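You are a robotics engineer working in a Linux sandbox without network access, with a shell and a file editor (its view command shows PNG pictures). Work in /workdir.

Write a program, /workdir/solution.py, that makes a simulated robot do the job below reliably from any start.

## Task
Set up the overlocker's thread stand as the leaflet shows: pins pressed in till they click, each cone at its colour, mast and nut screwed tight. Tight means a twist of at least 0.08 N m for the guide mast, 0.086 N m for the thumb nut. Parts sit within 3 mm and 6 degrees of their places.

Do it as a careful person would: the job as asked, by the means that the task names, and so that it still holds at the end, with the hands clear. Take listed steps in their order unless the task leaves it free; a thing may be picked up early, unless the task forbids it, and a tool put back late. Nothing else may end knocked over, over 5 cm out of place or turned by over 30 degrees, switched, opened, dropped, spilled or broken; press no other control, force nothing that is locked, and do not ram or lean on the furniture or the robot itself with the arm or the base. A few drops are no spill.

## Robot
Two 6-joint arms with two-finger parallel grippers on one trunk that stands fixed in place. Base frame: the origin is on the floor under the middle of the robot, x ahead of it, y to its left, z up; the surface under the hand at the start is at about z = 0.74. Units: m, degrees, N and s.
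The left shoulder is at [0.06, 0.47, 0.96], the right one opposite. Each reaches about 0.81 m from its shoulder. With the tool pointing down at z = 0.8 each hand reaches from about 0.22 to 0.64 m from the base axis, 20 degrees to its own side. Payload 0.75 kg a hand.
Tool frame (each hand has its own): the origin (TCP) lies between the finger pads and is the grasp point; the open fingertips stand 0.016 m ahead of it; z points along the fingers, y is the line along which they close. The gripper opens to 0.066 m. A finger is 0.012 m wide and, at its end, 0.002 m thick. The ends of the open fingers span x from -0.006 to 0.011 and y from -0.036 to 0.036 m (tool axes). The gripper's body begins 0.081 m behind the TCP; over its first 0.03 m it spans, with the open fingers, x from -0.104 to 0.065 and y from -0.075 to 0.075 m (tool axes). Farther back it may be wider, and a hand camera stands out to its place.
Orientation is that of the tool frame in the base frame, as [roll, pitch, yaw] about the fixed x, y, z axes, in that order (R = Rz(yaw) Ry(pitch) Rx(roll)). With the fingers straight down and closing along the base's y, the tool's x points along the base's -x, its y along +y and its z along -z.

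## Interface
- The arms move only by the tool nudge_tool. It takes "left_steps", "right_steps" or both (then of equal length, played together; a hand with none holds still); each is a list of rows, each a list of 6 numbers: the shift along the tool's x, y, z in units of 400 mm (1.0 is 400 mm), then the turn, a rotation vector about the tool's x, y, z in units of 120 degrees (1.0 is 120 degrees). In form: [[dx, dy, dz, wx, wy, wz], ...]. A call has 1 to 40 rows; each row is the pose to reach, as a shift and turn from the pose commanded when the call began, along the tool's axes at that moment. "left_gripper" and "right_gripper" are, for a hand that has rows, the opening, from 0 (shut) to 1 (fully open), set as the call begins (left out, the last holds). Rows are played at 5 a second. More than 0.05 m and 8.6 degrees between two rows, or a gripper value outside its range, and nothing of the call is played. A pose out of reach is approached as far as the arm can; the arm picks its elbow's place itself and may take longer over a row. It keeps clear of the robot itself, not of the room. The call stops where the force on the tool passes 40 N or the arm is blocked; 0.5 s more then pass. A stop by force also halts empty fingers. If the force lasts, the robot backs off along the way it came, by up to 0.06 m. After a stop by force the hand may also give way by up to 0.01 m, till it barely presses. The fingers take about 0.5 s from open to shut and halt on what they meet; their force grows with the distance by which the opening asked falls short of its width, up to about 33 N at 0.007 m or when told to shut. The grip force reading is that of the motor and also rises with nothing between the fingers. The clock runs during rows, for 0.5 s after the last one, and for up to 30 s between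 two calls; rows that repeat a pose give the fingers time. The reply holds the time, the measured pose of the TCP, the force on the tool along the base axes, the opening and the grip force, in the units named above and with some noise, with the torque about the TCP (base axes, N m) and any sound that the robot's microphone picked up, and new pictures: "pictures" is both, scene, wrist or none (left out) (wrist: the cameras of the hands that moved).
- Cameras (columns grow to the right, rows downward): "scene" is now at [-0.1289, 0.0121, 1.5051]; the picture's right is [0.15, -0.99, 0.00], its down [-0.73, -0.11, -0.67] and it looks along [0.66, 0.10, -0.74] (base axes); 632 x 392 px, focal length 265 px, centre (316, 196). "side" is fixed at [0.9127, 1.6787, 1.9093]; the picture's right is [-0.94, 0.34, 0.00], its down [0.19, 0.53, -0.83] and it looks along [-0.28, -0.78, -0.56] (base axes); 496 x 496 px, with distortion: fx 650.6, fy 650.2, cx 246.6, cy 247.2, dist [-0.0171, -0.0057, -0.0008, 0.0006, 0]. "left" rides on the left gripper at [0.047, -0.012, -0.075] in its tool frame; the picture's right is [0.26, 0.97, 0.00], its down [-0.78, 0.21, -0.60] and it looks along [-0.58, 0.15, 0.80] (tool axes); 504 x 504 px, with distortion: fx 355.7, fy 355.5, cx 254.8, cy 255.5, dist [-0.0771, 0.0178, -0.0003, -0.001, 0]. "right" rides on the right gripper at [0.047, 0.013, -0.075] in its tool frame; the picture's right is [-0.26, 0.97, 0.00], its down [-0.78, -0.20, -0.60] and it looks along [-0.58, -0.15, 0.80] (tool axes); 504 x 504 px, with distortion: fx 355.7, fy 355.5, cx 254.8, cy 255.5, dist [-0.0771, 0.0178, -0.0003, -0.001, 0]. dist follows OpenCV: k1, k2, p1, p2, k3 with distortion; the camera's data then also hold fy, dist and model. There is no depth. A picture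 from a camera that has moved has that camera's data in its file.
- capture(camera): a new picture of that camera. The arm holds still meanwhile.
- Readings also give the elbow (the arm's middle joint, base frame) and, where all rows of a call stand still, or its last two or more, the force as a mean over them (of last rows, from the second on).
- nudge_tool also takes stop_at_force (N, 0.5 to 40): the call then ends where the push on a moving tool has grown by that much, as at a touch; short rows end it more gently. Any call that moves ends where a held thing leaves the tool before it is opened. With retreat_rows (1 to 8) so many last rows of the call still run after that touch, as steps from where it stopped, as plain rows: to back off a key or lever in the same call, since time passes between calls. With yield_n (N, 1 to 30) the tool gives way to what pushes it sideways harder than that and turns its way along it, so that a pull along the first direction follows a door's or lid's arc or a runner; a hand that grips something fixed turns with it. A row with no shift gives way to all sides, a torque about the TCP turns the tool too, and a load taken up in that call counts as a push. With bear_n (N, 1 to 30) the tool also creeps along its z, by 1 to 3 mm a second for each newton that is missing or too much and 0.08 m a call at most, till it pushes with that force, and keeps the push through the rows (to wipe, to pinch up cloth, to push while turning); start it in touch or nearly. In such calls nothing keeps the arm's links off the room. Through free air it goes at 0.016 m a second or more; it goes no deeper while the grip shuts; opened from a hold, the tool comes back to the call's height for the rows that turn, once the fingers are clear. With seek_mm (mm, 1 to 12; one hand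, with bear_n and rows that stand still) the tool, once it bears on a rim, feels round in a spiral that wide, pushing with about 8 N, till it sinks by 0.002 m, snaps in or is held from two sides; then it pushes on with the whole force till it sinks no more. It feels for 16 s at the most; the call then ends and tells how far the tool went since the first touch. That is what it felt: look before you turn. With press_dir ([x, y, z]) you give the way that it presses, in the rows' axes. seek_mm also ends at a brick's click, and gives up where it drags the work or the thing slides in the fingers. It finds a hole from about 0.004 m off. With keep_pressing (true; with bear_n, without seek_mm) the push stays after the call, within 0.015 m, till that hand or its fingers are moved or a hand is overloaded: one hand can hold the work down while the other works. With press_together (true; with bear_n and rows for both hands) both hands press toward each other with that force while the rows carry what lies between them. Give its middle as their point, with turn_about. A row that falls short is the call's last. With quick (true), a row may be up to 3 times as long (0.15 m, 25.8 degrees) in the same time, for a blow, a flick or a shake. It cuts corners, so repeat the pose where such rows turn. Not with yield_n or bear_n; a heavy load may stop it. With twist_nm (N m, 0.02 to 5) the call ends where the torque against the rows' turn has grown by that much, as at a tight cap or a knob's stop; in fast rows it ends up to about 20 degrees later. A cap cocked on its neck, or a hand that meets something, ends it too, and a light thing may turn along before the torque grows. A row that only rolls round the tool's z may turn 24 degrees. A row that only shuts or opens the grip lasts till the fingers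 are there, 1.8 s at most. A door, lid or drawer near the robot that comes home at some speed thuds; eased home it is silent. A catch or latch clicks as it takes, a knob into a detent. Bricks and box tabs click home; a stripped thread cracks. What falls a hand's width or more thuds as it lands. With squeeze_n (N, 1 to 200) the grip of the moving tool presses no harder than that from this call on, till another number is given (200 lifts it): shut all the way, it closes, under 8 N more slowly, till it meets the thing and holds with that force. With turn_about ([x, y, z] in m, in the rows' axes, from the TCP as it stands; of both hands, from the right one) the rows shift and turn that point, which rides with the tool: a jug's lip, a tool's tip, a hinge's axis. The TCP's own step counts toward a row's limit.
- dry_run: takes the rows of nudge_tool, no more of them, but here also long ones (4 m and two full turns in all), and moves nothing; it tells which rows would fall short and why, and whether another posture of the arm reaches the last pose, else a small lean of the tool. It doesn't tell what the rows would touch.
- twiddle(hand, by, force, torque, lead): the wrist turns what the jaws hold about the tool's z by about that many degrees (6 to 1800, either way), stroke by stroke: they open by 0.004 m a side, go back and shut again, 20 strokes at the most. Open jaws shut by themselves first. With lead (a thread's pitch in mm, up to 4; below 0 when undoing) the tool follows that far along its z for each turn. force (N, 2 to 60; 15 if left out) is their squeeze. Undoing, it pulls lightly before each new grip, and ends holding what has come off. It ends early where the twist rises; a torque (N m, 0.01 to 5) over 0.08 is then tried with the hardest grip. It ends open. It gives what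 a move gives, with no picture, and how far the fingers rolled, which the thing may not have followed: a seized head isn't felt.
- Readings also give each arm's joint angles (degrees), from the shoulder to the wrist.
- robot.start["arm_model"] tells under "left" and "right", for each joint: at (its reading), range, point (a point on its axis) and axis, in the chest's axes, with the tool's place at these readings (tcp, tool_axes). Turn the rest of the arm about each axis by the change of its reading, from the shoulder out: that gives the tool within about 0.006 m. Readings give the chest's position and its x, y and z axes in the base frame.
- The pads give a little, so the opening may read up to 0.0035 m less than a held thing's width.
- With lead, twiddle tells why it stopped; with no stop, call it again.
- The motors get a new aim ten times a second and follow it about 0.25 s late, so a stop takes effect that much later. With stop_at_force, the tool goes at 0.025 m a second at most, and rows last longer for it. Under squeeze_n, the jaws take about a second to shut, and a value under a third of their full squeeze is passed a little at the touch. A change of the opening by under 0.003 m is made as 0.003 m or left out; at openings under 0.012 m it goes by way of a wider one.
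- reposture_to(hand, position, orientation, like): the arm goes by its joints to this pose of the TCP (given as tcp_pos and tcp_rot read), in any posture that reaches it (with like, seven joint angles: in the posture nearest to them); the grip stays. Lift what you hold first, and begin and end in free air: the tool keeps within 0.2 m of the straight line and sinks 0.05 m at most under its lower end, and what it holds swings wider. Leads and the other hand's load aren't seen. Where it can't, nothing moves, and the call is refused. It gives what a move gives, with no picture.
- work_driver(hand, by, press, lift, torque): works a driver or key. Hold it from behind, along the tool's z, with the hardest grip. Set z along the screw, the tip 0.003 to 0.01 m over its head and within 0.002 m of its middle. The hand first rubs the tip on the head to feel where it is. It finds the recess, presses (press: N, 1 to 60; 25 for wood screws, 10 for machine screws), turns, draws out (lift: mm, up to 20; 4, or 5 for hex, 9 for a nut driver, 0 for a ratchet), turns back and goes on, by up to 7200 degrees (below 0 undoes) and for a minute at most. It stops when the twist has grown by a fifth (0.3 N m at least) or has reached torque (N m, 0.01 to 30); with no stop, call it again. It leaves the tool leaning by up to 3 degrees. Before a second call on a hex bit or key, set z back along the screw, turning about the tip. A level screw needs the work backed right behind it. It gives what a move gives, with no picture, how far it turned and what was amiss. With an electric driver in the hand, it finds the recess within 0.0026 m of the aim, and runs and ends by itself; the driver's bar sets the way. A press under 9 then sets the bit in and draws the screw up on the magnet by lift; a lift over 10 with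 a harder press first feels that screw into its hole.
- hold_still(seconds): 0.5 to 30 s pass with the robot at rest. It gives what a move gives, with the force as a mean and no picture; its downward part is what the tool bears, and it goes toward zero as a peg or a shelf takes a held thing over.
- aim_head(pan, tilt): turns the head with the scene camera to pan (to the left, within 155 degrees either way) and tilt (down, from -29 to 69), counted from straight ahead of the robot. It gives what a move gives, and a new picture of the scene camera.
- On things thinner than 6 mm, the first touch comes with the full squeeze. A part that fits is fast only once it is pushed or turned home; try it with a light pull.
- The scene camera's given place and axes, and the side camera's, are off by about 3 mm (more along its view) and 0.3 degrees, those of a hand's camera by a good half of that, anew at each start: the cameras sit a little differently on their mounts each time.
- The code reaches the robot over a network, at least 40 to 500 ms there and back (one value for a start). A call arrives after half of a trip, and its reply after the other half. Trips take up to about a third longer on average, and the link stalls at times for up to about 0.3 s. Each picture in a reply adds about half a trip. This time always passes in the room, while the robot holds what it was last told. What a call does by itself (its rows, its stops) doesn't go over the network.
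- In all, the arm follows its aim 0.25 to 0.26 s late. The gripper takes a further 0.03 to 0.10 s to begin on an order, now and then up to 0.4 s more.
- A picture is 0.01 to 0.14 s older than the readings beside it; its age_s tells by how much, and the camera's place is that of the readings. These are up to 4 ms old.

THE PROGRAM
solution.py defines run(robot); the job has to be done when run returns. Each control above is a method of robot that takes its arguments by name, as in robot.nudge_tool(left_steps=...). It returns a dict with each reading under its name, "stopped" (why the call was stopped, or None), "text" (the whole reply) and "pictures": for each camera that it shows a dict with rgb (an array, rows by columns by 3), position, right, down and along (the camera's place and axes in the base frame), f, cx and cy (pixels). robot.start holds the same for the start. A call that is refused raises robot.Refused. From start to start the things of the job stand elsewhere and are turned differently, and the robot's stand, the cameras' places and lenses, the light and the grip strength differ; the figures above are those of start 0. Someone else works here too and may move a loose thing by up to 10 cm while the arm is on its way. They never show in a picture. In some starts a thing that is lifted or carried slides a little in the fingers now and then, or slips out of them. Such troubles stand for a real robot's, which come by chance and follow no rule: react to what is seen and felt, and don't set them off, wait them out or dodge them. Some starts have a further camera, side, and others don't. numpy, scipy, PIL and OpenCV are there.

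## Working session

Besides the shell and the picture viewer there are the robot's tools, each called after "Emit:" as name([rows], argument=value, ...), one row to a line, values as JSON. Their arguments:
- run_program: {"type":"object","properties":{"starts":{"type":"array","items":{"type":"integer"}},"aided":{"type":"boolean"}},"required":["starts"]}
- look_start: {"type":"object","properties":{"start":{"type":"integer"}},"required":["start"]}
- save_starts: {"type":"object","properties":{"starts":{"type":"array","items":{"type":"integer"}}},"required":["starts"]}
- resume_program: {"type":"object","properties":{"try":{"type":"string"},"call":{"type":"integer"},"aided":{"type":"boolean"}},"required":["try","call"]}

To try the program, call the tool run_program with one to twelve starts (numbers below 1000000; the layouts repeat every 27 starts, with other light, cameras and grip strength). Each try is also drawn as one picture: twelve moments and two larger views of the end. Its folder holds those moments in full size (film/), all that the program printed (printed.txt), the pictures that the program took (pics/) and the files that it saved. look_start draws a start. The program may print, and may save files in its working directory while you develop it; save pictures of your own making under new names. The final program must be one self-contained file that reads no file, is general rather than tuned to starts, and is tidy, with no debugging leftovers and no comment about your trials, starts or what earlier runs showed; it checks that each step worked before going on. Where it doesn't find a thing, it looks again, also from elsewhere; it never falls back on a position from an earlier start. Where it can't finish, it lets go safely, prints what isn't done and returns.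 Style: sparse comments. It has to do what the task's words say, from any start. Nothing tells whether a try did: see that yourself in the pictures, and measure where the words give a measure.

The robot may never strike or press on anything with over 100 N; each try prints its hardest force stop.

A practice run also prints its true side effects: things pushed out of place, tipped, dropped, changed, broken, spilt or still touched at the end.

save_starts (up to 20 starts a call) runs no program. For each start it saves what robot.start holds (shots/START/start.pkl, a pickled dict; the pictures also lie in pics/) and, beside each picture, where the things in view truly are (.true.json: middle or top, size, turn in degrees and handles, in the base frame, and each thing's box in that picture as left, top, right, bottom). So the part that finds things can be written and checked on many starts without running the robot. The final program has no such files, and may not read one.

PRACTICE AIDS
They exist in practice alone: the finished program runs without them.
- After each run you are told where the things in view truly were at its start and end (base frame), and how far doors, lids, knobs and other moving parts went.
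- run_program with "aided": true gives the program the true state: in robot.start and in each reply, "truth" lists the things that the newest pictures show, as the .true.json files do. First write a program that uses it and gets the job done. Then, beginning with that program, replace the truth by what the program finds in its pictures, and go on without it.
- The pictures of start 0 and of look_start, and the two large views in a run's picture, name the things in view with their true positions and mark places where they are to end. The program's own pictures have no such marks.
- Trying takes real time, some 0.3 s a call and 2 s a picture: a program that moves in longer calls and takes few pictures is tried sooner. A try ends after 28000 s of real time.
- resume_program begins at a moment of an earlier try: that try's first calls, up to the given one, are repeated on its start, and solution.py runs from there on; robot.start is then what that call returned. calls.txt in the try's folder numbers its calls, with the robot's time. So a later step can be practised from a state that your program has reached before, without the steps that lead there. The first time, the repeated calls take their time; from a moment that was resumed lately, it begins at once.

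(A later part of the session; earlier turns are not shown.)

```bash
cd /workdir && cat src/j_job.py; cat tools/j1.py; cat build.sh st.sh oo.sh
```

```text
# ---------------------------------------------------------------- the job

SEATS = {
    "mast": [Pose(STUD)],
    "pin": [Pose(hole - UP * 0.014) for hole in HOLES],
    "holder": [Pose(hole) for hole in HOLES],
    "cone": [Pose(hole + UP * 0.003) for hole in HOLES],
    "guide": [Pose(STUD + UP * 0.2)],
    "nut": [Pose(STUD + UP * (0.2 + GUIDE_TOP))],
}
# Height of the grip, opening and squeeze for screwing.
SCREWS = {"mast": (0.1975, 0.036, 200), "nut": (0.014, 0.046, 16)}


class Job(Handler):
    def shift_base(self):
        """Clears the way and pulls the base to where the arms can work on it from above."""
        for _ in range(6):
            poses, in_way = self.plan_shift()
            note("shift", round(remoteness(self.base.pose, self.arms), 1), poses and round(remoteness(poses[-1], self.arms), 1), [str(p) for p in in_way], self.reply["clock"])  #D
            if not poses or remoteness(self.base.pose, self.arms) < remoteness(poses[-1], self.arms) + 1.5:
                break
            lane = np.min([off_base(pose, GRID) for pose in poses], 0) < 0.012
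            for part in in_way:
                seat = SEATS[part.kind][COLOURS.index(part.colour) if part.colour else 0]
                self.set_aside(part, *self.plan_aside(part, poses[-1] @ seat, lane))
            self.drag(poses[-1](STUD))
            self.find_base()
        self.base.fast = True

    def fetch(self, kind):
        """Picks up a part for the open seat that is hardest to serve. Returns the arm that holds it."""
        options = []
        for slot, seat in enumerate(SEATS[kind]):
            if slot not in self.seated(kind):
                parts = self.loose(kind, COLOURS[slot] if kind == "cone" else None)
                if not parts:
                    raise Trouble(f"a {kind} is not to be seen")
                options.append(min([(*self.choose(part, self.base.pose @ seat), part, slot, parts) for part in parts], key=first))
        cost, arm, grip, part, slot, parts = max(options, key=first)
        note("fetch", kind, slot, [round(float(cost), 1)], self.reply["clock"])  #D
        if cost > 5 and kind not in ("mast", "pin"):
            target = self.base.pose @ SEATS[kind][slot]
            handy = min(parts, key=lambda p: self.choose(p, None)[0] + 10 * norm(p.pose.p - target.p))
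            plan = self.plan_aside(handy, target)
            if plan[0] + 3 < cost:
                self.set_aside(part := handy, *plan)
                cost, arm, grip = self.choose(part, target)
                note("fetch", kind, slot, [round(float(cost), 1)], self.reply["clock"])  #D
        if cost == np.inf:
            raise Trouble(f"no {kind} can be taken to its place")
        self.pick(arm, part, grip)
        part.slot = slot
        return arm

    def mount(self, kind):
        arm = next((arm for arm in self.arms if arm.held), None) or self.fetch(kind)
        part, slot = arm.held, arm.held.slot
        seat = SEATS[kind][slot]
        anchor = self.seated({"guide": "mast", "nut": "guide"}.get(kind)).get(0, self.base)
        target = self.thread(arm, seat, anchor, self.seated("pin")[slot] if kind == "holder" else None)
        if kind == "pin":
            part.fast = self.press(arm, range(3, 19, 3))
        elif kind in SCREWS:
            self.shift(arm, UP * (target.p[2] + 0.005 - part.pose.p[2]), 3)
        else:
            self.lower(arm, target, 0.002)
        self.release(arm, HANDLING[kind].opening)
        part.seat, part.pose = seat, self.base.pose @ seat
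        self.look(arm)  #D
        note("  left", part, against(self, part, part.pose))  #D

    def press(self, arm, forces):
        """Bears down harder and harder. Returns whether something clicked."""
        q, snaps = arm.q.copy(), self.snaps
        for force in forces:
            stopped = self.play({arm: [q - arm.lag(q, arm.way) + arm.give(q, -UP * force)] * 3})
            sunk = arm.pose(q).p - arm.pose().p
            note("  press", force, -sunk * 1e3, arm.force)  #D
            if stopped or self.snaps > snaps or sunk[2] > 0.012:
                break
        self.relax(arm)
        return self.snaps > snaps

    def tamp(self, pin):
        """Presses a pin home from above with the fingertips, when it is too tight for the pads' friction."""
        top, options = pin.pose(UP * 0.09), []
        for arm in self.arms:
            space = self.space(arm, touch=[pin], alone=True)
            for skew, tilt in product(range(-90, 91, 15), range(0, 51, 5)):
                tip = np.array([0.004 + min(tilt, 10) * 0.0003, 0, 0.0158])
                tool = Pose(top, tool_axes(arm.heading(top) + skew * RAD, tilt * RAD)) @ Pose(-tip)
                options.append((space.cost([tool, tool.moved(UP * 0.025)], 0.004) + (tilt / 15) ** 2, arm, tool, tip))
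        cost, arm, tool, tip = min(options, key=first)
        note("tamp", round(cost, 1), arm.name, round(np.arccos(-tool.axis[2] * 0.9999) / RAD))  #D
        if cost == np.inf:
            raise Trouble("the pin is out of reach")
        self.go_home(self.other(arm))
        self.move(arm, tool.moved(UP * 0.025), 0.002)
        views = self.look_both(arm, self.post_watcher(arm, top, [pin]), self.base)
        model, upright = pin.above(0.03), Pose(pin.pose.p, self.base.pose.R)
        guess = search(model, views, upright, lattice((ROLL, 0.06, 0.008), (PITCH, 0.06, 0.008), (Z, 0.008, 0.002)))[0]
        fit = Fit(model, views, guess, np.array([0.0003, 0.0003, 0.003, 0.03, 0.03, 0.03]), (3, 2.5))
        note("  top", fit.count, round(fit.share, 2), (fit.pose(UP * 0.09) - top) * 1e3, against(self, pin, fit.pose))  #D
        keep(self, "top", pin, views, fit)  #D
        seen = (fit.pose if fit.count > 12 else upright)(UP * 0.09)
        self.line(arm, tool.moved(seen - top + UP * 0.012), 0.008)
        self.creep(arm, tip, seen + UP * 0.001, -UP)
        pin.fast = self.press(arm, range(4, 29, 3)) or abs(arm.pose()(tip)[2] - top[2]) < 0.0015
        note("  tamped", (arm.pose()(tip) - top) * 1e3, pin.fast)  #D
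        self.line(arm, arm.pose().moved(UP * 0.03))
        if not pin.fast:
            raise Trouble("the pin has not clicked")

    def screw(self, part):
        """Turns a part home in strokes of the upright hand, until the pads slip on it."""
        height, opening, squeeze = SCREWS[part.kind]
        point = part.pose.p + UP * height
        arm = min(self.arms, key=lambda a: norm((point - a.shoulder)[:2]))
        tilt = np.clip((norm((point - arm.shoulder)[:2]) - 0.495) / WRIST, 0, 8 * RAD)
        tool = Pose(point, tool_axes(arm.heading(point), tilt)) @ Pose(-PAD * [0, 1, 1])
        pivot, swing = PAD * [0, 1, 1], 150 * RAD
        self.go_home(self.other(arm))
        self.move(arm, tool.moved(UP * 0.022), OPEN, [part])
        for stroke in range(10):
            self.roll(arm, -swing, 24 * RAD, **{arm.name + "_gripper": opening / OPEN})
            miss = arm.pose()(pivot) - point
            if norm(miss[:2]) > 0.002 or not -0.006 < miss[2] < 0.002:
                self.close_in(arm, tool @ Pose(R=rz(-swing)), pivot)
            self.grip(arm, 0, 6, squeeze_n=squeeze)
            width = arm.opening
            stopped = self.roll(arm, swing, 10 * RAD, twist_nm=0.12)
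            q5 = round(arm.q[5] / RAD)  #D
            if stopped:
                self.roll(arm, 8 * RAD - arm.side * arm.q[5], 4 * RAD)
            twist = self.reply[arm.name + "_moment"][2]
            note("  stroke", stroke, miss * 1e3, width, arm.opening, twist, q5, (arm.pose()(pivot) - point) * 1e3, bool(stopped))  #D
            self.grip(arm, opening, 2)
            self.look(arm)  #D
            note("    ", against(self, part, part.pose), [t["yaw"] for t in self.robot.truth if t["name"] in (NAME[part.kind], "thread guide")])  #D
            part.fast = stopped and twist > 0.14
            if part.fast:
                break
        self.line(arm, arm.pose().moved(UP * 0.02))
        self.grip(arm, OPEN, 1)
        if not part.fast:
            raise Trouble(f"the {part} does not get tight")

    def roll(self, arm, angle, step, **options):
        """Rolls the hand about its own axis to an angle of the last joint."""
        by = angle + arm.side * arm.q[5]
        n = int(abs(by) / step) + 1
        return self.send({arm: [arm.aim @ Pose(R=rz(by * min(k / n, 1))) for k in range(1, n + 2)]}, **options)

    def next_step(self):
        """What is to be done next, as words and as a call; None when all is done."""
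        if self.clear is None:
            return "find the parts", self.first_look
        if not self.base.fast:
            return "bring the base into reach", self.shift_base
        for kind, seats in SEATS.items():
            seated = self.seated(kind)
            for part in seated.values():
                if kind == "pin" and not part.fast:
                    return f"press pin {len(seated)} home", partial(self.tamp, part)
            if len(seated) < len(seats):
                return f"put {kind} {len(seated) + 1} of {len(seats)} in its place", partial(self.mount, kind)
            if kind in SCREWS and not seated[0].fast:
                return f"screw the {kind} tight", partial(self.screw, seated[0])
        return None

    def recover(self):
        """Gets the hands free and finds everything anew."""
        for arm in self.arms:
            if arm.held and arm.held.kind not in ("mast", "pin"):
                self.put_away(arm)
        self.look_round()

    def put_away(self, arm):
        part = arm.held
        points, room = self.spots(part, part.pose.yaw)
        for k in np.argsort(norm(points - part.pose.p) - 3 * np.minimum(room, 0.04))[:200:5]:
            spot = Pose(points[k], rz(part.pose.yaw))
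            if best_turn(self.space(arm, alone=True), part.kind, arm.hold.inv(), spot, 0.025)[0] < 6:
                self.go_home(self.other(arm))
                return self.put_down(arm, spot)
        raise Trouble(f"there is no free spot for the {part}")


def run(robot):
    job, failures, upset = Job(robot), Counter(), False
    while step := job.next_step():
        try:
            if upset:
                job.recover()
            upset = False
            step[1]()
        except Trouble as trouble:
            print(f"Trying to {step[0]}: {trouble}.")
            upset = True
            failures[step[0]] += 1
            if failures[step[0]] > 4:
                print(f"Not done: {step[0]}, and all that follows.")
                break
    job.rise()
Part.fast = False
Hands.snaps = 0
def resume(robot):
    import glob
    for f in sorted(glob.glob('/workdir/runs/*/ck_*.pkl'), reverse=True):
        t = f[:-4] + '.txt'
        if os.path.exists(t) and not -0.2 < robot.start['clock'] - float(open(t).read()) < 1.6: continue
        J = load(f)
        if -0.2 < robot.start['clock'] - J.reply['clock'] < 1.6 and norm(np.array(J.reply['left_tcp_pos']) - robot.start.get('left_tcp_pos', J.reply['left_tcp_pos'])) < 0.002:
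            say('RESUMED', f); J.robot = robot; robot.n = J.calls
            return J
    raise RuntimeError('no checkpoint at %s' % robot.start['clock'])
def judge(J):
    rb = J.robot; T = {}
    for cam in ('left', 'right', 'scene', 'side'):
        try: r = rb.capture(camera=cam)
        except Exception: continue
        for t in r.get('truth', []): T[(t['name'], tuple(t['centre']))] = t
    b = rb.tbase
    if not b: return
    B = flat(*b['centre'][:2], b['yaw'] * RAD).inv(); out = []
    for t in sorted(T.values(), key=lambda t: t['name']):
        if t['name'] == 'stand base': continue
        kind = [k for k, v in NAME.items() if v == t['name']]
        if not kind: continue
        kind = kind[0]; c = B(t['centre']); mid = [0, -0.027, 0.006] if kind == 'guide' else UP * PROFILES[kind][-1][0] / 2
        d = min((c - s(mid) for s in SEATS[kind]), key=norm) * 1e3
        out.append('%s%.0f,%.0f,%.0f/%d' % (kind[0], *d, t['tilt']) + ('y%.0f' % (wrap((t['yaw'] - b['yaw']) * RAD) / RAD) if kind == 'guide' else ''))
    say('JUDGE', ' '.join(out))
def main(robot):
    J = Job(robot) if not robot.start['clock'] > 1 else resume(robot)
    failures, upset, n = Counter(), False, 0
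    while step := J.next_step():
        try:
            if upset: J.recover()
            upset = False
            say('STEP', step[0]); step[1](); w = step[0].split()
            checkpoint(J, 'look' if w[0] == 'find' else 'shift' if w[0] == 'bring' else w[2] + 'T' if w[0] == 'screw' else 'tamp' + w[2] if w[0] == 'press' else w[1] + w[2])
        except Trouble as t:
            say('TROUBLE', step[0], ':', t, '@', '/'.join(f.name for f in traceback.extract_tb(t.__traceback__)[1:]), J.robot.n); upset = True; failures[step[0]] += 1
            if failures[step[0]] > 2: say('GIVEUP'); break
    else: say('DONE', J.reply['clock'])
    judge(J); J.rise()
#!/bin/bash
# no args: final (lines ending in #D stripped); args: dev build with experiment files
cd /workdir
if [ -z "$1" ]; then cat src/[a-z]_*.py | grep -v '#D$' > solution.py; else cat src/[a-z]_*.py src/dev.py "$@" > solution.py; fi
python3 -m py_compile solution.py && rm -rf __pycache__
#!/bin/bash
# st.sh run : one block per start: troubles, verdict
for d in /workdir/runs/$1*; do echo "== $(basename $d) $(grep -c '^CHECKPOINT' $d/out.txt 2>/dev/null) ck; last: $(grep '^CHECKPOINT' $d/out.txt | tail -1)"; sed "s/stops so far: [0-9]*\(, the hardest at [0-9]* N\)\?\( | \)\?//; s/; the commanded.*//" $d/out.txt | grep -v "HEARD [0-9]* *$" | grep -h "^TROUBLE\|^GIVEUP\|^DONE\|^JUDGE\|Error\|^Refused\|HEARD" | grep -v "heard: snap$" | sed 's/ | stops so far.*//' | awk '!(/HEARD/ && /twist|torque/)' | cut -c1-${2:-230} | head -${3:-14}; done
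#!/bin/bash
# oo.sh run [width] [extra grep-out] : out.txt without creep lines
/workdir/o.sh $1 600 | sed 's/stops so far: [0-9]*\(, the hardest at [0-9]* N\)\?\( | \)\?//; s/; the commanded pose is now the measured one//; s/ (the readings are from after the stop)//' | grep -v "creep\|kept\|HEARD [0-9]* *\$${3:+\|$3}" | sed 's/np.float64//g; s/array//g' | cut -c1-${2:-200}
```

```bash
cd /workdir && cat src/dev.py; cat tools/sub.py tools/kv.py tools/off.py; cat /tmp/ev.py; cat o.sh; ls runs | tail -30
```

```text
import pickle, os, time, traceback
np.set_printoptions(suppress=True, linewidth=200, precision=2)
class Rec:
    def __init__(s, robot):
        s._r = robot; s.start = robot.start; s.Refused = robot.Refused; s.n = 0; s.truth = []; s.tbase = None
    def __getattr__(s, name):
        f = getattr(s._r, name)
        def g(**kw):
            r = f(**kw); s.n += 1
            if r.get('truth') and r.get('pictures'):
                s.truth = r['truth']
                for t in r['truth']:
                    if t['name'] == 'stand base': s.tbase = t
            if heard(r): say('    HEARD', s.n, heard(r))
            return r
        return g
_out = open('out.txt', 'w')
def say(*a): print(*a, file=_out, flush=True)
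note = say
def truth_of(reply, name): return [t for t in reply['truth'] if t['name'] == name]
import sys, types
def _register():
    m = sys.modules.get('sol') or types.ModuleType('sol'); sys.modules['sol'] = m
    for k, v in list(globals().items()):
        if isinstance(v, (type, types.FunctionType)) and v.__module__ in (__name__, 'sol'):
            v.__module__ = 'sol'; setattr(m, k, v)
def dump(obj, name):
    _register(); pickle.dump(obj, open(name, 'wb'))
def load(name):
    _register(); return pickle.load(open(name, 'rb'))
View.__getstate__ = lambda s: dict(s.__dict__, maps={})
Hands.__getstate__ = lambda s: dict(s.__dict__, robot=None)
def tr(robot, *names):
    out = {}
    for cam in ('scene', 'side'):
        try: r = robot.capture(camera=cam)
        except Exception: continue
        for t in r['truth']:
            if not names or t['name'] in names: out[(t['name'], tuple(t['centre']))] = (t['name'], t['centre'], t['yaw'], t['tilt'])
        if len(names) == 1 and out: break
    return list(out.values())
def brief(r, n):
    return f"t={r['clock']} F={r[n+'_contact_force']} M={r[n+'_moment']} op={r[n+'_opening']} gf={r[n+'_grasp_force']} stop={r['stopped']} " + ' | '.join(l for l in r['text'].split('\n') if not l.startswith(('left_', 'right_', 'clock', 'chest', 'head')))
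def run(robot):
    robot = Rec(robot)
    try: main(robot)
    except Exception: say(traceback.format_exc()); print('EXC')
NAME = {'pin': 'spool pin', 'mast': 'guide mast', 'holder': 'cone holder', 'cone': 'overlock cone', 'nut': 'thumb nut', 'guide': 'thread guide', 'base': 'stand base'}
def heard(r):
    return ' | '.join(l for l in r['text'].split('\n') if l and 'joints allow' not in l and 'stops so far' not in l and not l.startswith(('left_', 'right_', 'left : [', 'right : [', 'clock', 'chest', 'head', 'taken', 'pictures')))
def against(job, part, pose):
    """truth minus mine: centre xy, foot z, true tilt"""
    rb = job.robot
    if not rb.tbase: return ''
    G = job.base.pose @ flat(*rb.tbase['centre'][:2], rb.tbase['yaw'] * RAD).inv()
    c = pose([0, -0.027, 0.006]) if part.kind == 'guide' else pose(UP * PROFILES[part.kind][-1][0] / 2)
    T = [t for t in rb.truth if t['name'] == NAME[part.kind]]
    if not T: return 'T:none'
    t = min(T, key=lambda t: norm(G(t['centre']) - c))
    d = (G(t['centre']) - c) * 1e3
    return 'T:%.1f,%.1f,z%.1f,tilt%s/%.1f' % (d[0], d[1], d[2], t['tilt'], pose.lean / RAD) + (' yaw%.0f' % (wrap((t['yaw'] - rb.tbase['yaw']) * RAD) / RAD) if part.kind == 'guide' else '')
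_kept = [0]
def keep(job, tag, part, views, fit):
    _kept[0] += 1
    dump((tag, copy(part), views, fit), 'k%03d.pkl' % _kept[0]); say('    kept', _kept[0])
def checkpoint(job, name):
    job.calls = job.robot.n
    open('ck_%s.txt' % name, 'w').write(str(job.reply['clock'])); dump(job, 'ck_%s.pkl' % name); say('CHECKPOINT', name, job.robot.n, job.reply['clock'])
def restore(robot, path):
    job = load('/workdir/runs/' + path); job.robot = robot; robot.n = job.calls
    return job
Hands.__getstate__ = lambda s: dict(s.__dict__, robot=None, reply={k: v for k, v in s.reply.items() if k != 'pictures'})
def sub(f, a, b, n=1):
    f = '/workdir/' + f; s = open(f).read()
    assert s.count(a) >= 1, (f, a[:70])
    open(f, 'w').write(s.replace(a, b, n))
def cut(f, a, b, new):
    f = '/workdir/' + f; s = open(f).read(); i = s.index(a); j = s.index(b, i) if b else len(s)
    open(f, 'w').write(s[:i] + new + s[j:])
"""kv.py run k [k..] : kept views with the fitted model, cropped"""
import sys; sys.path.insert(0,'/workdir/tools')
from off import *
ims=[]; S=int(os.environ.get('S',150)); Z_=int(os.environ.get('Z',3))
for k in sys.argv[2:]:
    tag,part,views,fit=load(glob.glob(f'/workdir/runs/{sys.argv[1]}*/k{int(k):03d}.pkl')[0])
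    pose=fit.pose if fit else part.pose
    for v in views:
        c=v.project(pose([0,0,float(os.environ.get('H',0.02))])).round().astype(int); c=np.clip(c,S//2,504-S//2)
        raw=cv2.resize(v.rgb[:,:,::-1],None,fx=Z_,fy=Z_,interpolation=cv2.INTER_CUBIC); im=overlay(v,part.model,pose,Z_,raw.copy())
        for i in ((raw,im) if os.environ.get('RAW') else (im,)):
            ims.append(i[(c[1]-S//2)*Z_:(c[1]+S//2)*Z_,(c[0]-S//2)*Z_:(c[0]+S//2)*Z_][::-1,::-1])
mont(ims,int(os.environ.get('N',4)),'/workdir/v/a.png',1)
"""offline: from off import * gives the program's names"""
import glob,os,sys,pickle
sys.path.insert(0,'/workdir/tools')
os.makedirs('/tmp/off',exist_ok=True); _c=os.getcwd(); os.chdir('/tmp/off')
for _f in sorted(glob.glob('/workdir/src/[a-z]_*.py'))+['/workdir/src/dev.py']:
    exec(compile(open(_f).read(),_f,'exec'))
os.chdir(_c); _out=sys.stdout
from mont import mont
from tab import truth
def use(*fs):
    for f in fs: exec(compile(open(f).read(),f,'exec'),globals())
    return globals()
class Replay:
    class Refused(Exception): pass
    def __init__(s,run): s.L=pickle.load(open(f'/workdir/runs/{run}/log.pkl','rb')); s.start=s.L[0]['reply']; s.n=0
    def __getattr__(s,name):
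        def g(**kw):
            s.n+=1; assert s.L[s.n]['call']==name,(s.n,name,s.L[s.n]['call']); return s.L[s.n]['reply']
        return g
def grid(v,o,ex,ey,nx,ny,res,major=0.01):
    """rectified view on a plane with a grid; centre at o"""
    gx,gy=np.meshgrid(np.arange(-nx,nx)*res,-np.arange(-ny,ny)*res)
    u=v.project(np.array(o)+gx[...,None]*ex+gy[...,None]*ey).astype(np.float32)
    im=cv2.remap(v.rgb[:,:,::-1],u[...,0],u[...,1],cv2.INTER_CUBIC)
    m=int(round(major/res))
    im[ny%m::m,::4]=(255,160,0); im[::4,nx%m::m]=(255,160,0); im[ny,::2]=(0,255,0); im[::2,nx]=(0,255,0)
    return im
def overlay(v,model,pose,scale=2,im=None,col=(255,0,255)):
    if im is None: im=cv2.resize(v.rgb[:,:,::-1],None,fx=scale,fy=scale,interpolation=cv2.INTER_CUBIC)
    for kind,e in [model(pose.inv()(v.pose.p))]:
        for u in v.project(pose(e[:,:3])): cv2.circle(im,tuple(np.round((u+.5)*scale-.5).astype(int).tolist()),1,col,-1)
    return im
def gam(im,g=.55): return (255*(im/255.)**g).astype(np.uint8)
def elev(v,p,nx,ny,res,major=.01):
    d=unit(np.r_[(np.array(p)-v.pose.p)[:2],0]); return grid(v,p,cross(d,UP),UP,nx,ny,res,major)
import sys,re; sys.path.insert(0,'/workdir/tools')
from off import *
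def entries(run,kinds):
    for d in sorted(glob.glob(f'/workdir/runs/{run}*')):
        L=open(d+'/out.txt').read().split('\n')
        for i,l in enumerate(L):
            m=re.match(r'  held \d+ \S+ \[(.*?)\] \[(.*?)\] T:(\S+),(\S+),z(\S+),tilt(\d+)',l)
            if m:
                k=int(L[i+1].split()[1]); tag,part,views,fit=load(d+'/k%03d.pkl'%k)
                if part.kind in kinds and len(views)==2:
                    mid=np.array([0,-.027,.006]) if part.kind=='guide' else UP*PROFILES[part.kind][-1][0]/2
                    yield d,k,part,views,fit,mid,fit.pose(mid)+np.array([float(m[j]) for j in (3,4,5)])/1e3,int(m[6])
#!/bin/bash
d=$(ls -d /workdir/runs/* | tail -1); [ -n "$1" ] && d=$(ls -d /workdir/runs/$1* | tail -1)
cat $d/out.txt | sed 's/stop=None//; s/\(left\|right\) : \[[^]]*\]//g; s/ \+/ /g' | cut -c1-${2:-360}
023_start18
023_start22
023_start25
024_start25
025_start25
026_start19
026_start3
026_start9
027_start25
028_start25
029_start25
030_start25
031_start25
032_start0
032_start13
032_start25
032_start9
033_start13
033_start9
034_start9
035_start9
036_start9
037_start25
038_start25
039_start0
039_start13
039_start22
039_start25
039_start3
039_start9
```

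View /workdir/start0/pics/000_side.png

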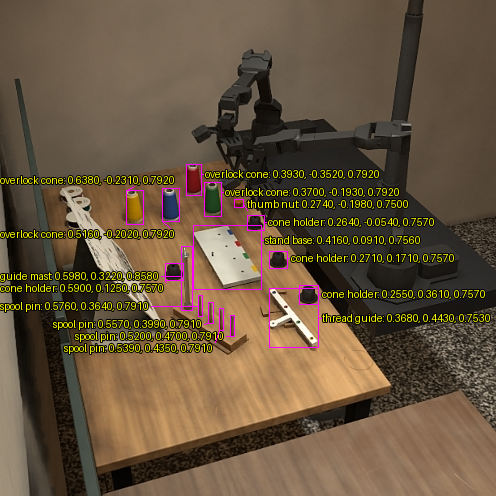

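```bash
cd /workdir && ./oo.sh 039_start13 190 anchor | awk '/STEP put guide/{p=1} p' | head -90
```

```text
STEP put guide 1 of 1 in its place
fetch guide 0 [9.7] 1385.0
pick guide left tilt 40 (242, (1.0), ([ 0.88, 0.28, -0.14]), 'T:-1.2,-0.9,z0.6,tilt0/0.1 yaw81')
 gripped 0.013 33.4 [ 0.37 -0.14 0.43]
 held 126 0.69 [-0.29 -0.63 0.82] [-0.43 0.35 0.19] T:0.4,0.0,z-0.7,tilt1/1.3 yaw-1
 held 117 0.63 [-0.37 -0.05 0.12] [-0.1 -0.01 -0. ] T:0.5,0.0,z-0.9,tilt0/0.9 yaw0
 try 0 [-0.53 -0.08 -4.15] [ 0.1 -0.2 3.2]
 down [-1.13 -1.4 4.07] [ 1.7 -2.5 5. ]
 left guide T:0.2,-0.0,z-2.0,tilt6/0.0 yaw-1
CHECKPOINT guide1 741 1445.6
STEP put nut 1 of 1 in its place
fetch nut 0 [1.0] 1445.6
pick nut right tilt 15 (37, (0.9), ([0.67, 0.29, 0.02]), 'T:0.4,-0.4,z0.1,tilt0/0.0')
 gripped 0.029 12.7 [-1.24 -0.17 -0.78]
 held 35 0.49 [-1.85 -0.02 3.75] [ 1.76 0.52 -0.01] T:1.8,0.3,z-2.9,tilt1/2.3
 held 41 0.5 [-1.43 -0.98 -0.1 ] [-1.13 1.54 -0.02] T:3.4,1.5,z-3.8,tilt2/2.0
 try 0 [-1.97 1.66 2.37] [-12.2 -8.8 6.5]
 held 24 0.4 [ 0.14 -2.31 2.4 ] [-10.78 -1.31 0.08] T:2.8,1.1,z-4.7,tilt10/12.3
 held 25 0.43 [0.39 1.17 0.7 ] [-4.58 -0.06 -0.18] T:2.9,0.3,z-5.3,tilt4/3.9
 held 25 0.42 [-0.17 0.21 0.03] [-0.88 0.27 -0.08] T:2.9,-0.2,z-5.6,tilt7/0.8
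 try 2 [ -0.39 -4.8 -21.08] [ 2.7 2.9 11.9]
 left nut T:-0.2,-0.1,z6.0,tilt0/0.0
CHECKPOINT nut1 808 1536.1
STEP screw the nut tight
 stroke 0 [ 0.7 0.44 21.46] 0.0293 0.0291 0.01 150 [ 0.2 0.35 -4.65] False
 T:-0.2,-0.1,z5.0,tilt0/0.0 [-154.0, 79.0]
 stroke 1 [-0.79 -0.32 -5.31] 0.0291 0.0285 0.04 149 [ 0.02 0.08 -7.35] False
 T:-0.2,-0.1,z4.0,tilt0/0.0 [-154.0, 148.0]
 stroke 2 [-0.92 -0.04 -8.02] 0.0291 0.0286 0.05 150 [-0.01 0.14 -3.95] False
 T:-0.2,-0.1,z4.0,tilt0/0.0 [-154.0, -153.0]
 stroke 3 [-2.18 0.21 -4.39] 0.0291 0.0286 0.0 149 [-0.16 -0.05 -4.34] False
 T:-0.2,-0.1,z3.0,tilt0/0.0 [-154.0, -93.0]
 stroke 4 [-0.38 -0.89 -4.93] 0.0286 0.0285 0.08 150 [ 0.28 -0.27 -5.97] False
 T:-0.2,-0.1,z2.0,tilt0/0.0 [-177.0, -33.0]
 stroke 5 [-0.12 -0.99 -7.98] 0.0291 0.0286 0.01 150 [ 0.02 -0.09 -4.82] False
 T:-0.2,-0.1,z1.0,tilt0/0.0 [172.0, 26.0]
 stroke 6 [ 0.66 -0.07 -5.6 ] 0.0286 0.0285 0.08 150 [ 0.18 0.22 -7.53] False
 T:-0.2,-0.1,z0.0,tilt0/0.0 [171.0, 87.0]
 HEARD 879 stopped in row 7 (right hand): the torque grew by the amount asked
 stroke 7 [ 0.25 0.1 -7.31] 0.0291 0.0293 0.25 -99 [-1.01 0.35 -3.64] True
 T:-0.2,-0.1,z0.0,tilt0/0.0 [170.0, 33.0]
CHECKPOINT nutT 884 1720.5
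DONE 1720.5
JUDGE h0,1,0/0 h0,1,0/0 h-1,1,0/0 h0,1,0/0 m0,0,0/0 c-2,1,0/0 c1,2,0/0 c0,3,0/0 c-2,1,0/0 p0,0,0/0 p0,0,0/0 p0,1,0/0 p0,1,0/0 g-5,1,-0/0y-13 n0,0,-0/0
```

```bash
cd /workdir && for s in 0 9 13 22 3 25; do echo "== $s"; ./oo.sh 039_start$s 150 anchor | grep "press\|tamp\|  top\|left pin\|TROUBLE" | cut -c1-110 | awk '/  press/{printf "%s:%s ", $2, $0 ~ /x/ ? "" : ""; last=$0; next} {if(last) print "\n" last; last=""; print}' ; done | head -150
```

```text
== 0
 press 2 [ 0.1 0.15 -1.04] [-8.1 4.1 5.1]
 left pin T:-2.5,-0.6,z9.0,tilt3/0.0
STEP press pin 1 home
tamp 0.0 left 1
 press 4 [-0.54 0.32 -1.48] [-0.7 0.8 9.6]
 press 7 [-0.7 0.68 -2.58] [-2.7 3.4 12.8]
 press 10 [-0.57 0.51 -3.09] [ 0.5 -0.2 18.1]
 press 13 [-0.73 0.45 -4.67] [ 2.1 -1.6 20.1]
 press 16 [-1.28 0.84 -6.16] [-0.7 1.2 22.7]
 tamped [-4.12 -0.05 1.68] True
CHECKPOINT tamp1 211 401.7
 press 3 [ 0.37 0.08 -2.65] [-7.8 6.9 6.3]
 press 6 [ 0.55 -0.54 -4.8 ] [-7.6 6.5 9.2]
 press 9 [ 0.23 -0.59 -7.16] [-5.1 2.8 9.2]
 press 12 [ 0.44 -0.71 -8.84] [ 0. 3.1 15.3]
 left pin T:-1.0,-0.7,z0.0,tilt1/0.0
 press 3 [-0.48 -0.08 -0.18] [ 6.4 -8.8 -2.6]
 press 6 [-0.77 0.31 -0.23] [ 4.4 -5.7 1.2]
 press 9 [-1.41 0.84 -0.91] [ 3.3 -6.7 4.5]
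 press 12 [-2.01 1.3 -1.42] [ 0.4 -1. 7.7]
 press 15 [-2.24 1.7 -3.52] [ 0.4 -1.6 13.1]
 press 18 [-2.27 1.71 -3.87] [-1.1 0.7 16.2]
 left pin T:-3.5,2.2,z7.0,tilt4/0.0
STEP press pin 3 home
tamp 2.1 left 20
 press 4 [-0.38 -0.27 -0.21] [ 4. -5.1 1.3]
 press 7 [-0.84 0.07 -0.4 ] [ 6.4 -9.6 5.4]
 press 10 [-1.28 0.28 -0.69] [1.1 0.2 9.2]
 press 13 [-1.37 0.18 -0.84] [ 3.1 -4.8 14.2]
 press 16 [-2.22 0.37 -1.28] [-1.4 2.1 17.2]
 press 19 [-2.15 0.29 -1.43] [-0.4 -1.2 22.3]
 press 22 [-2.52 0.83 -1.82] [-2.3 2.7 26. ]
 press 25 [-2.88 0.76 -2.17] [-3. 3.7 29.4]
 press 28 [-2.31 1.28 -2.32] [-4.2 5.6 34.4]
 tamped [-6.67 5.13 6.31] False
TROUBLE press pin 3 home : the pin has not clicked @ tamp 365
STEP press pin 3 home
tamp 2.1 left 20
 press 4 [0.44 0.36 0.18] [ 0.7 -1.3 2.4]
 press 7 [0.42 0.55 0.12] [ 0.2 -0.1 5.9]
 press 10 [ 0.19 0.45 -0.06] [ 0.5 -2.5 12.5]
 press 13 [-0.23 0.32 -0.89] [-1.8 1. 13.8]
 press 16 [-0.31 1.18 -4.98] [ 0.8 -0.6 17.4]
 tamped [-0.95 1.41 2.14] True
CHECKPOINT tamp3 420 723.0
 press 2 [ 0.15 0.62 -3.02] [-6.6 7.7 5.2]
 left pin T:-1.0,0.1,z6.0,tilt1/0.0
STEP press pin 4 home
tamp 0.3 left 5
 press 4 [-0.71 0.13 -1.87] [ 0.4 0.5 10.3]
 press 7 [-1.56 1.41 -6.48] [-4. 6.3 12.4]
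 tamped [-3.17 1.9 1.62] True
CHECKPOINT tamp4 469 810.8
TROUBLE put nut 1 of 1 in its place : a place is out of reach @ mount/thread/over/line 908
TROUBLE put nut 1 of 1 in its place : the nut won't go into its place @ mount/thread 1018
TROUBLE put nut 1 of 1 in its place : there is no free spot for the nut @ recover/put_away 1018
== 9
 press 2 [ 0. 0.13 -2.42] [ 0.1 -0.3 6.2]
 left pin T:-0.6,0.9,z7.0,tilt1/0.0
STEP press pin 1 home
tamp 1.6 left 15
 press 4 [-0.23 0.18 -0.13] [ 4.6 -5.9 1.9]
 press 7 [-0.9 1.51 -1.56] [ 3.9 -6.3 5.7]
 press 10 [-1.09 2.42 -1.86] [ 2.3 -1.9 6.6]
 press 13 [-1.56 3.08 -3.12] [ 1.3 -2. 11.9]
 press 16 [-2.05 3.91 -3.71] [-3. 3.3 14.5]
 press 19 [-1.38 4.27 -4.1 ] [ 1.9 -1.9 20.1]
 press 22 [-2.09 4.07 -4.63] [-0.2 -0.9 23.6]
 press 25 [-1.96 4.7 -5.55] [ 0. 0.3 27.3]
 press 28 [-1.89 5.08 -6.44] [-2.9 4.9 28.2]
 tamped [-2.16 5.5 1.75] False
TROUBLE press pin 1 home : the pin has not clicked @ tamp 276
STEP press pin 1 home
tamp 1.6 left 15
 press 4 [ 0. 0.66 -1.81] [-5.4 4.2 8.9]
 tamped [0.66 0.84 0.47] True
CHECKPOINT tamp1 317 615.7
 press 3 [-1.01 0.95 -3.12] [-2.6 5.9 3.9]
 press 6 [-1.38 0.82 -4.55] [0.6 1.7 6.5]
 press 9 [-2.62 0.81 -6.49] [-0.8 -1.2 9. ]
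 press 12 [-2.84 1.19 -7.98] [-1.8 2.1 14. ]
 press 15 [-3.3 1.22 -9.29] [-1.1 1.6 16. ]
 left pin T:-0.2,0.4,z1.0,tilt1/0.0
 press 3 [ 0.41 -0.54 -4.1 ] [-7.4 10.2 2.8]
 press 6 [ 0.26 -0.16 -6.59] [-4.7 8.5 6.9]
 press 9 [ -0.29 0.32 -10.92] [-3.5 4.3 8.3]
 left pin T:-0.9,0.4,z-0.0,tilt1/0.0
 press 2 [-0.11 0.18 -1.91] [-2.7 5.1 6.3]
 left pin T:-1.2,-0.1,z9.0,tilt1/0.0
STEP press pin 4 home
tamp 1.0 right 15
 press 4 [ 0.02 -0.07 -3.6 ] [ 5.1 4.7 11.9]
 press 7 [-0.57 -0.77 -8.78] [-1.2 -1.9 13.1]
 tamped [-3.14 -0.62 0.81] True
CHECKPOINT tamp4 495 883.8
TROUBLE put nut 1 of 1 in its place : the nut won't go into its place @ mount/thread 880
TROUBLE screw the nut tight : the nut does not get tight @ screw 1055
TROUBLE screw the nut tight : the nut does not get tight @ screw 1181
TROUBLE screw the nut tight : the nut does not get tight @ screw 1293
== 13
 press 2 [ 0.04 -0.18 -2.24] [-7.2 11.9 4.2]
 left pin T:-0.2,-1.1,z9.0,tilt1/0.0
STEP press pin 1 home
tamp 2.4 right 20
 press 4 [-0.66 -1.15 -4.67] [-0.4 -0.6 8.8]
 press 7 [-1.15 -2.03 -9.05] [ 2.3 4.5 11.3]
 tamped [-1.57 -3.75 0.94] True
CHECKPOINT tamp1 264 555.7
 press 3 [ 1.06 -0.81 -1.72] [-1.5 3. 7.4]
 press 6 [ 0.67 -1.21 -5.26] [-1.1 0.6 9.1]
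 press 9 [ 0.25 -0.79 -10.8 ] [-7.7 8.9 12.1]
 left pin T:-0.0,-0.6,z0.0,tilt1/0.0
 press 3 [-0.36 0.52 -3.87] [ 1. -2.3 6.1]
 press 6 [-0.92 1.67 -7.69] [ 3.3 -4.6 11. ]
 press 9 [ -1.25 2.1 -10.29] [-5.4 7.2 15.8]
 left pin T:-1.1,1.1,z-0.0,tilt2/0.0
 press 2 [ 0.14 -0.18 -2.63] [-5.4 11. 3.2]
 left pin T:0.7,-1.3,z7.0,tilt2/0.0
STEP press pin 4 home
tamp 0.0 right 1
 press 4 [-0.2 0.24 -3.87] [-3.9 -6.2 5.7]
 press 7 [-1.22 0.77 -6.97] [-0.6 -1.3 9.8]
 press 10 [-1.16 1.4 -9.14] [ 0.7 2. 16. ]
 tamped [ 0.87 -1.28 0.6 ] True
CHECKPOINT tamp4 403 789.5
== 22
 press 2 [-0.29 0.65 -3.57] [ 2.1 -1.6 3.2]
 left pin T:-0.0,-1.0,z11.0,tilt2/0.0
STEP press pin 1 home
tamp 0.0 right 1
 press 4 [-0.65 -1.85 -3.19] [1.6 3. 7.8]
 press 7 [-0.5 -2.41 -3.6 ] [ 1.3 2.3 11.2]
 press 10 [-0.35 -1.92 -4.57] [ 2.6 2.7 16.3]
 press 13 [-0.45 -2.15 -5.05] [ 1.3 1.9 19. ]
 press 16 [-0.5 -2.4 -6.08] [ 1.3 2.2 22.1]
 press 19 [-0.48 -2.55 -7.95] [ 1.5 3.1 25.5]
 tamped [-0.02 -7.04 0.66] True
CHECKPOINT tamp1 289 523.8
 press 3 [-0.67 0.63 -2.37] [-1.7 1.9 4.9]
 press 6 [-0.89 0.85 -4.62] [ 3.8 -3.5 10.9]
 press 9 [-0.91 2.17 -8.5 ] [ 3.1 -4.9 14.3]
 left pin T:-0.3,-0.3,z0.0,tilt1/0.0
 press 3 [-0.17 0.6 -2.44] [-1.6 0.2 4.6]
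 press 6 [-0.46 1.06 -4.3 ] [ 0.7 -3.6 8.9]
 press 9 [-1.11 1.91 -8.33] [ 1.9 -4.6 11.3]
 press 12 [ -1.57 2.52 -10.09] [-0.8 -2.3 17.5]
 left pin T:0.1,2.0,z-0.0,tilt2/0.0
TROUBLE put pin 4 of 4 in its place : the pin won't go into its place @ mount/thread 431
 press 2 [ 0.55 -0.17 -2.72] [-3.3 11.1 4.2]
```

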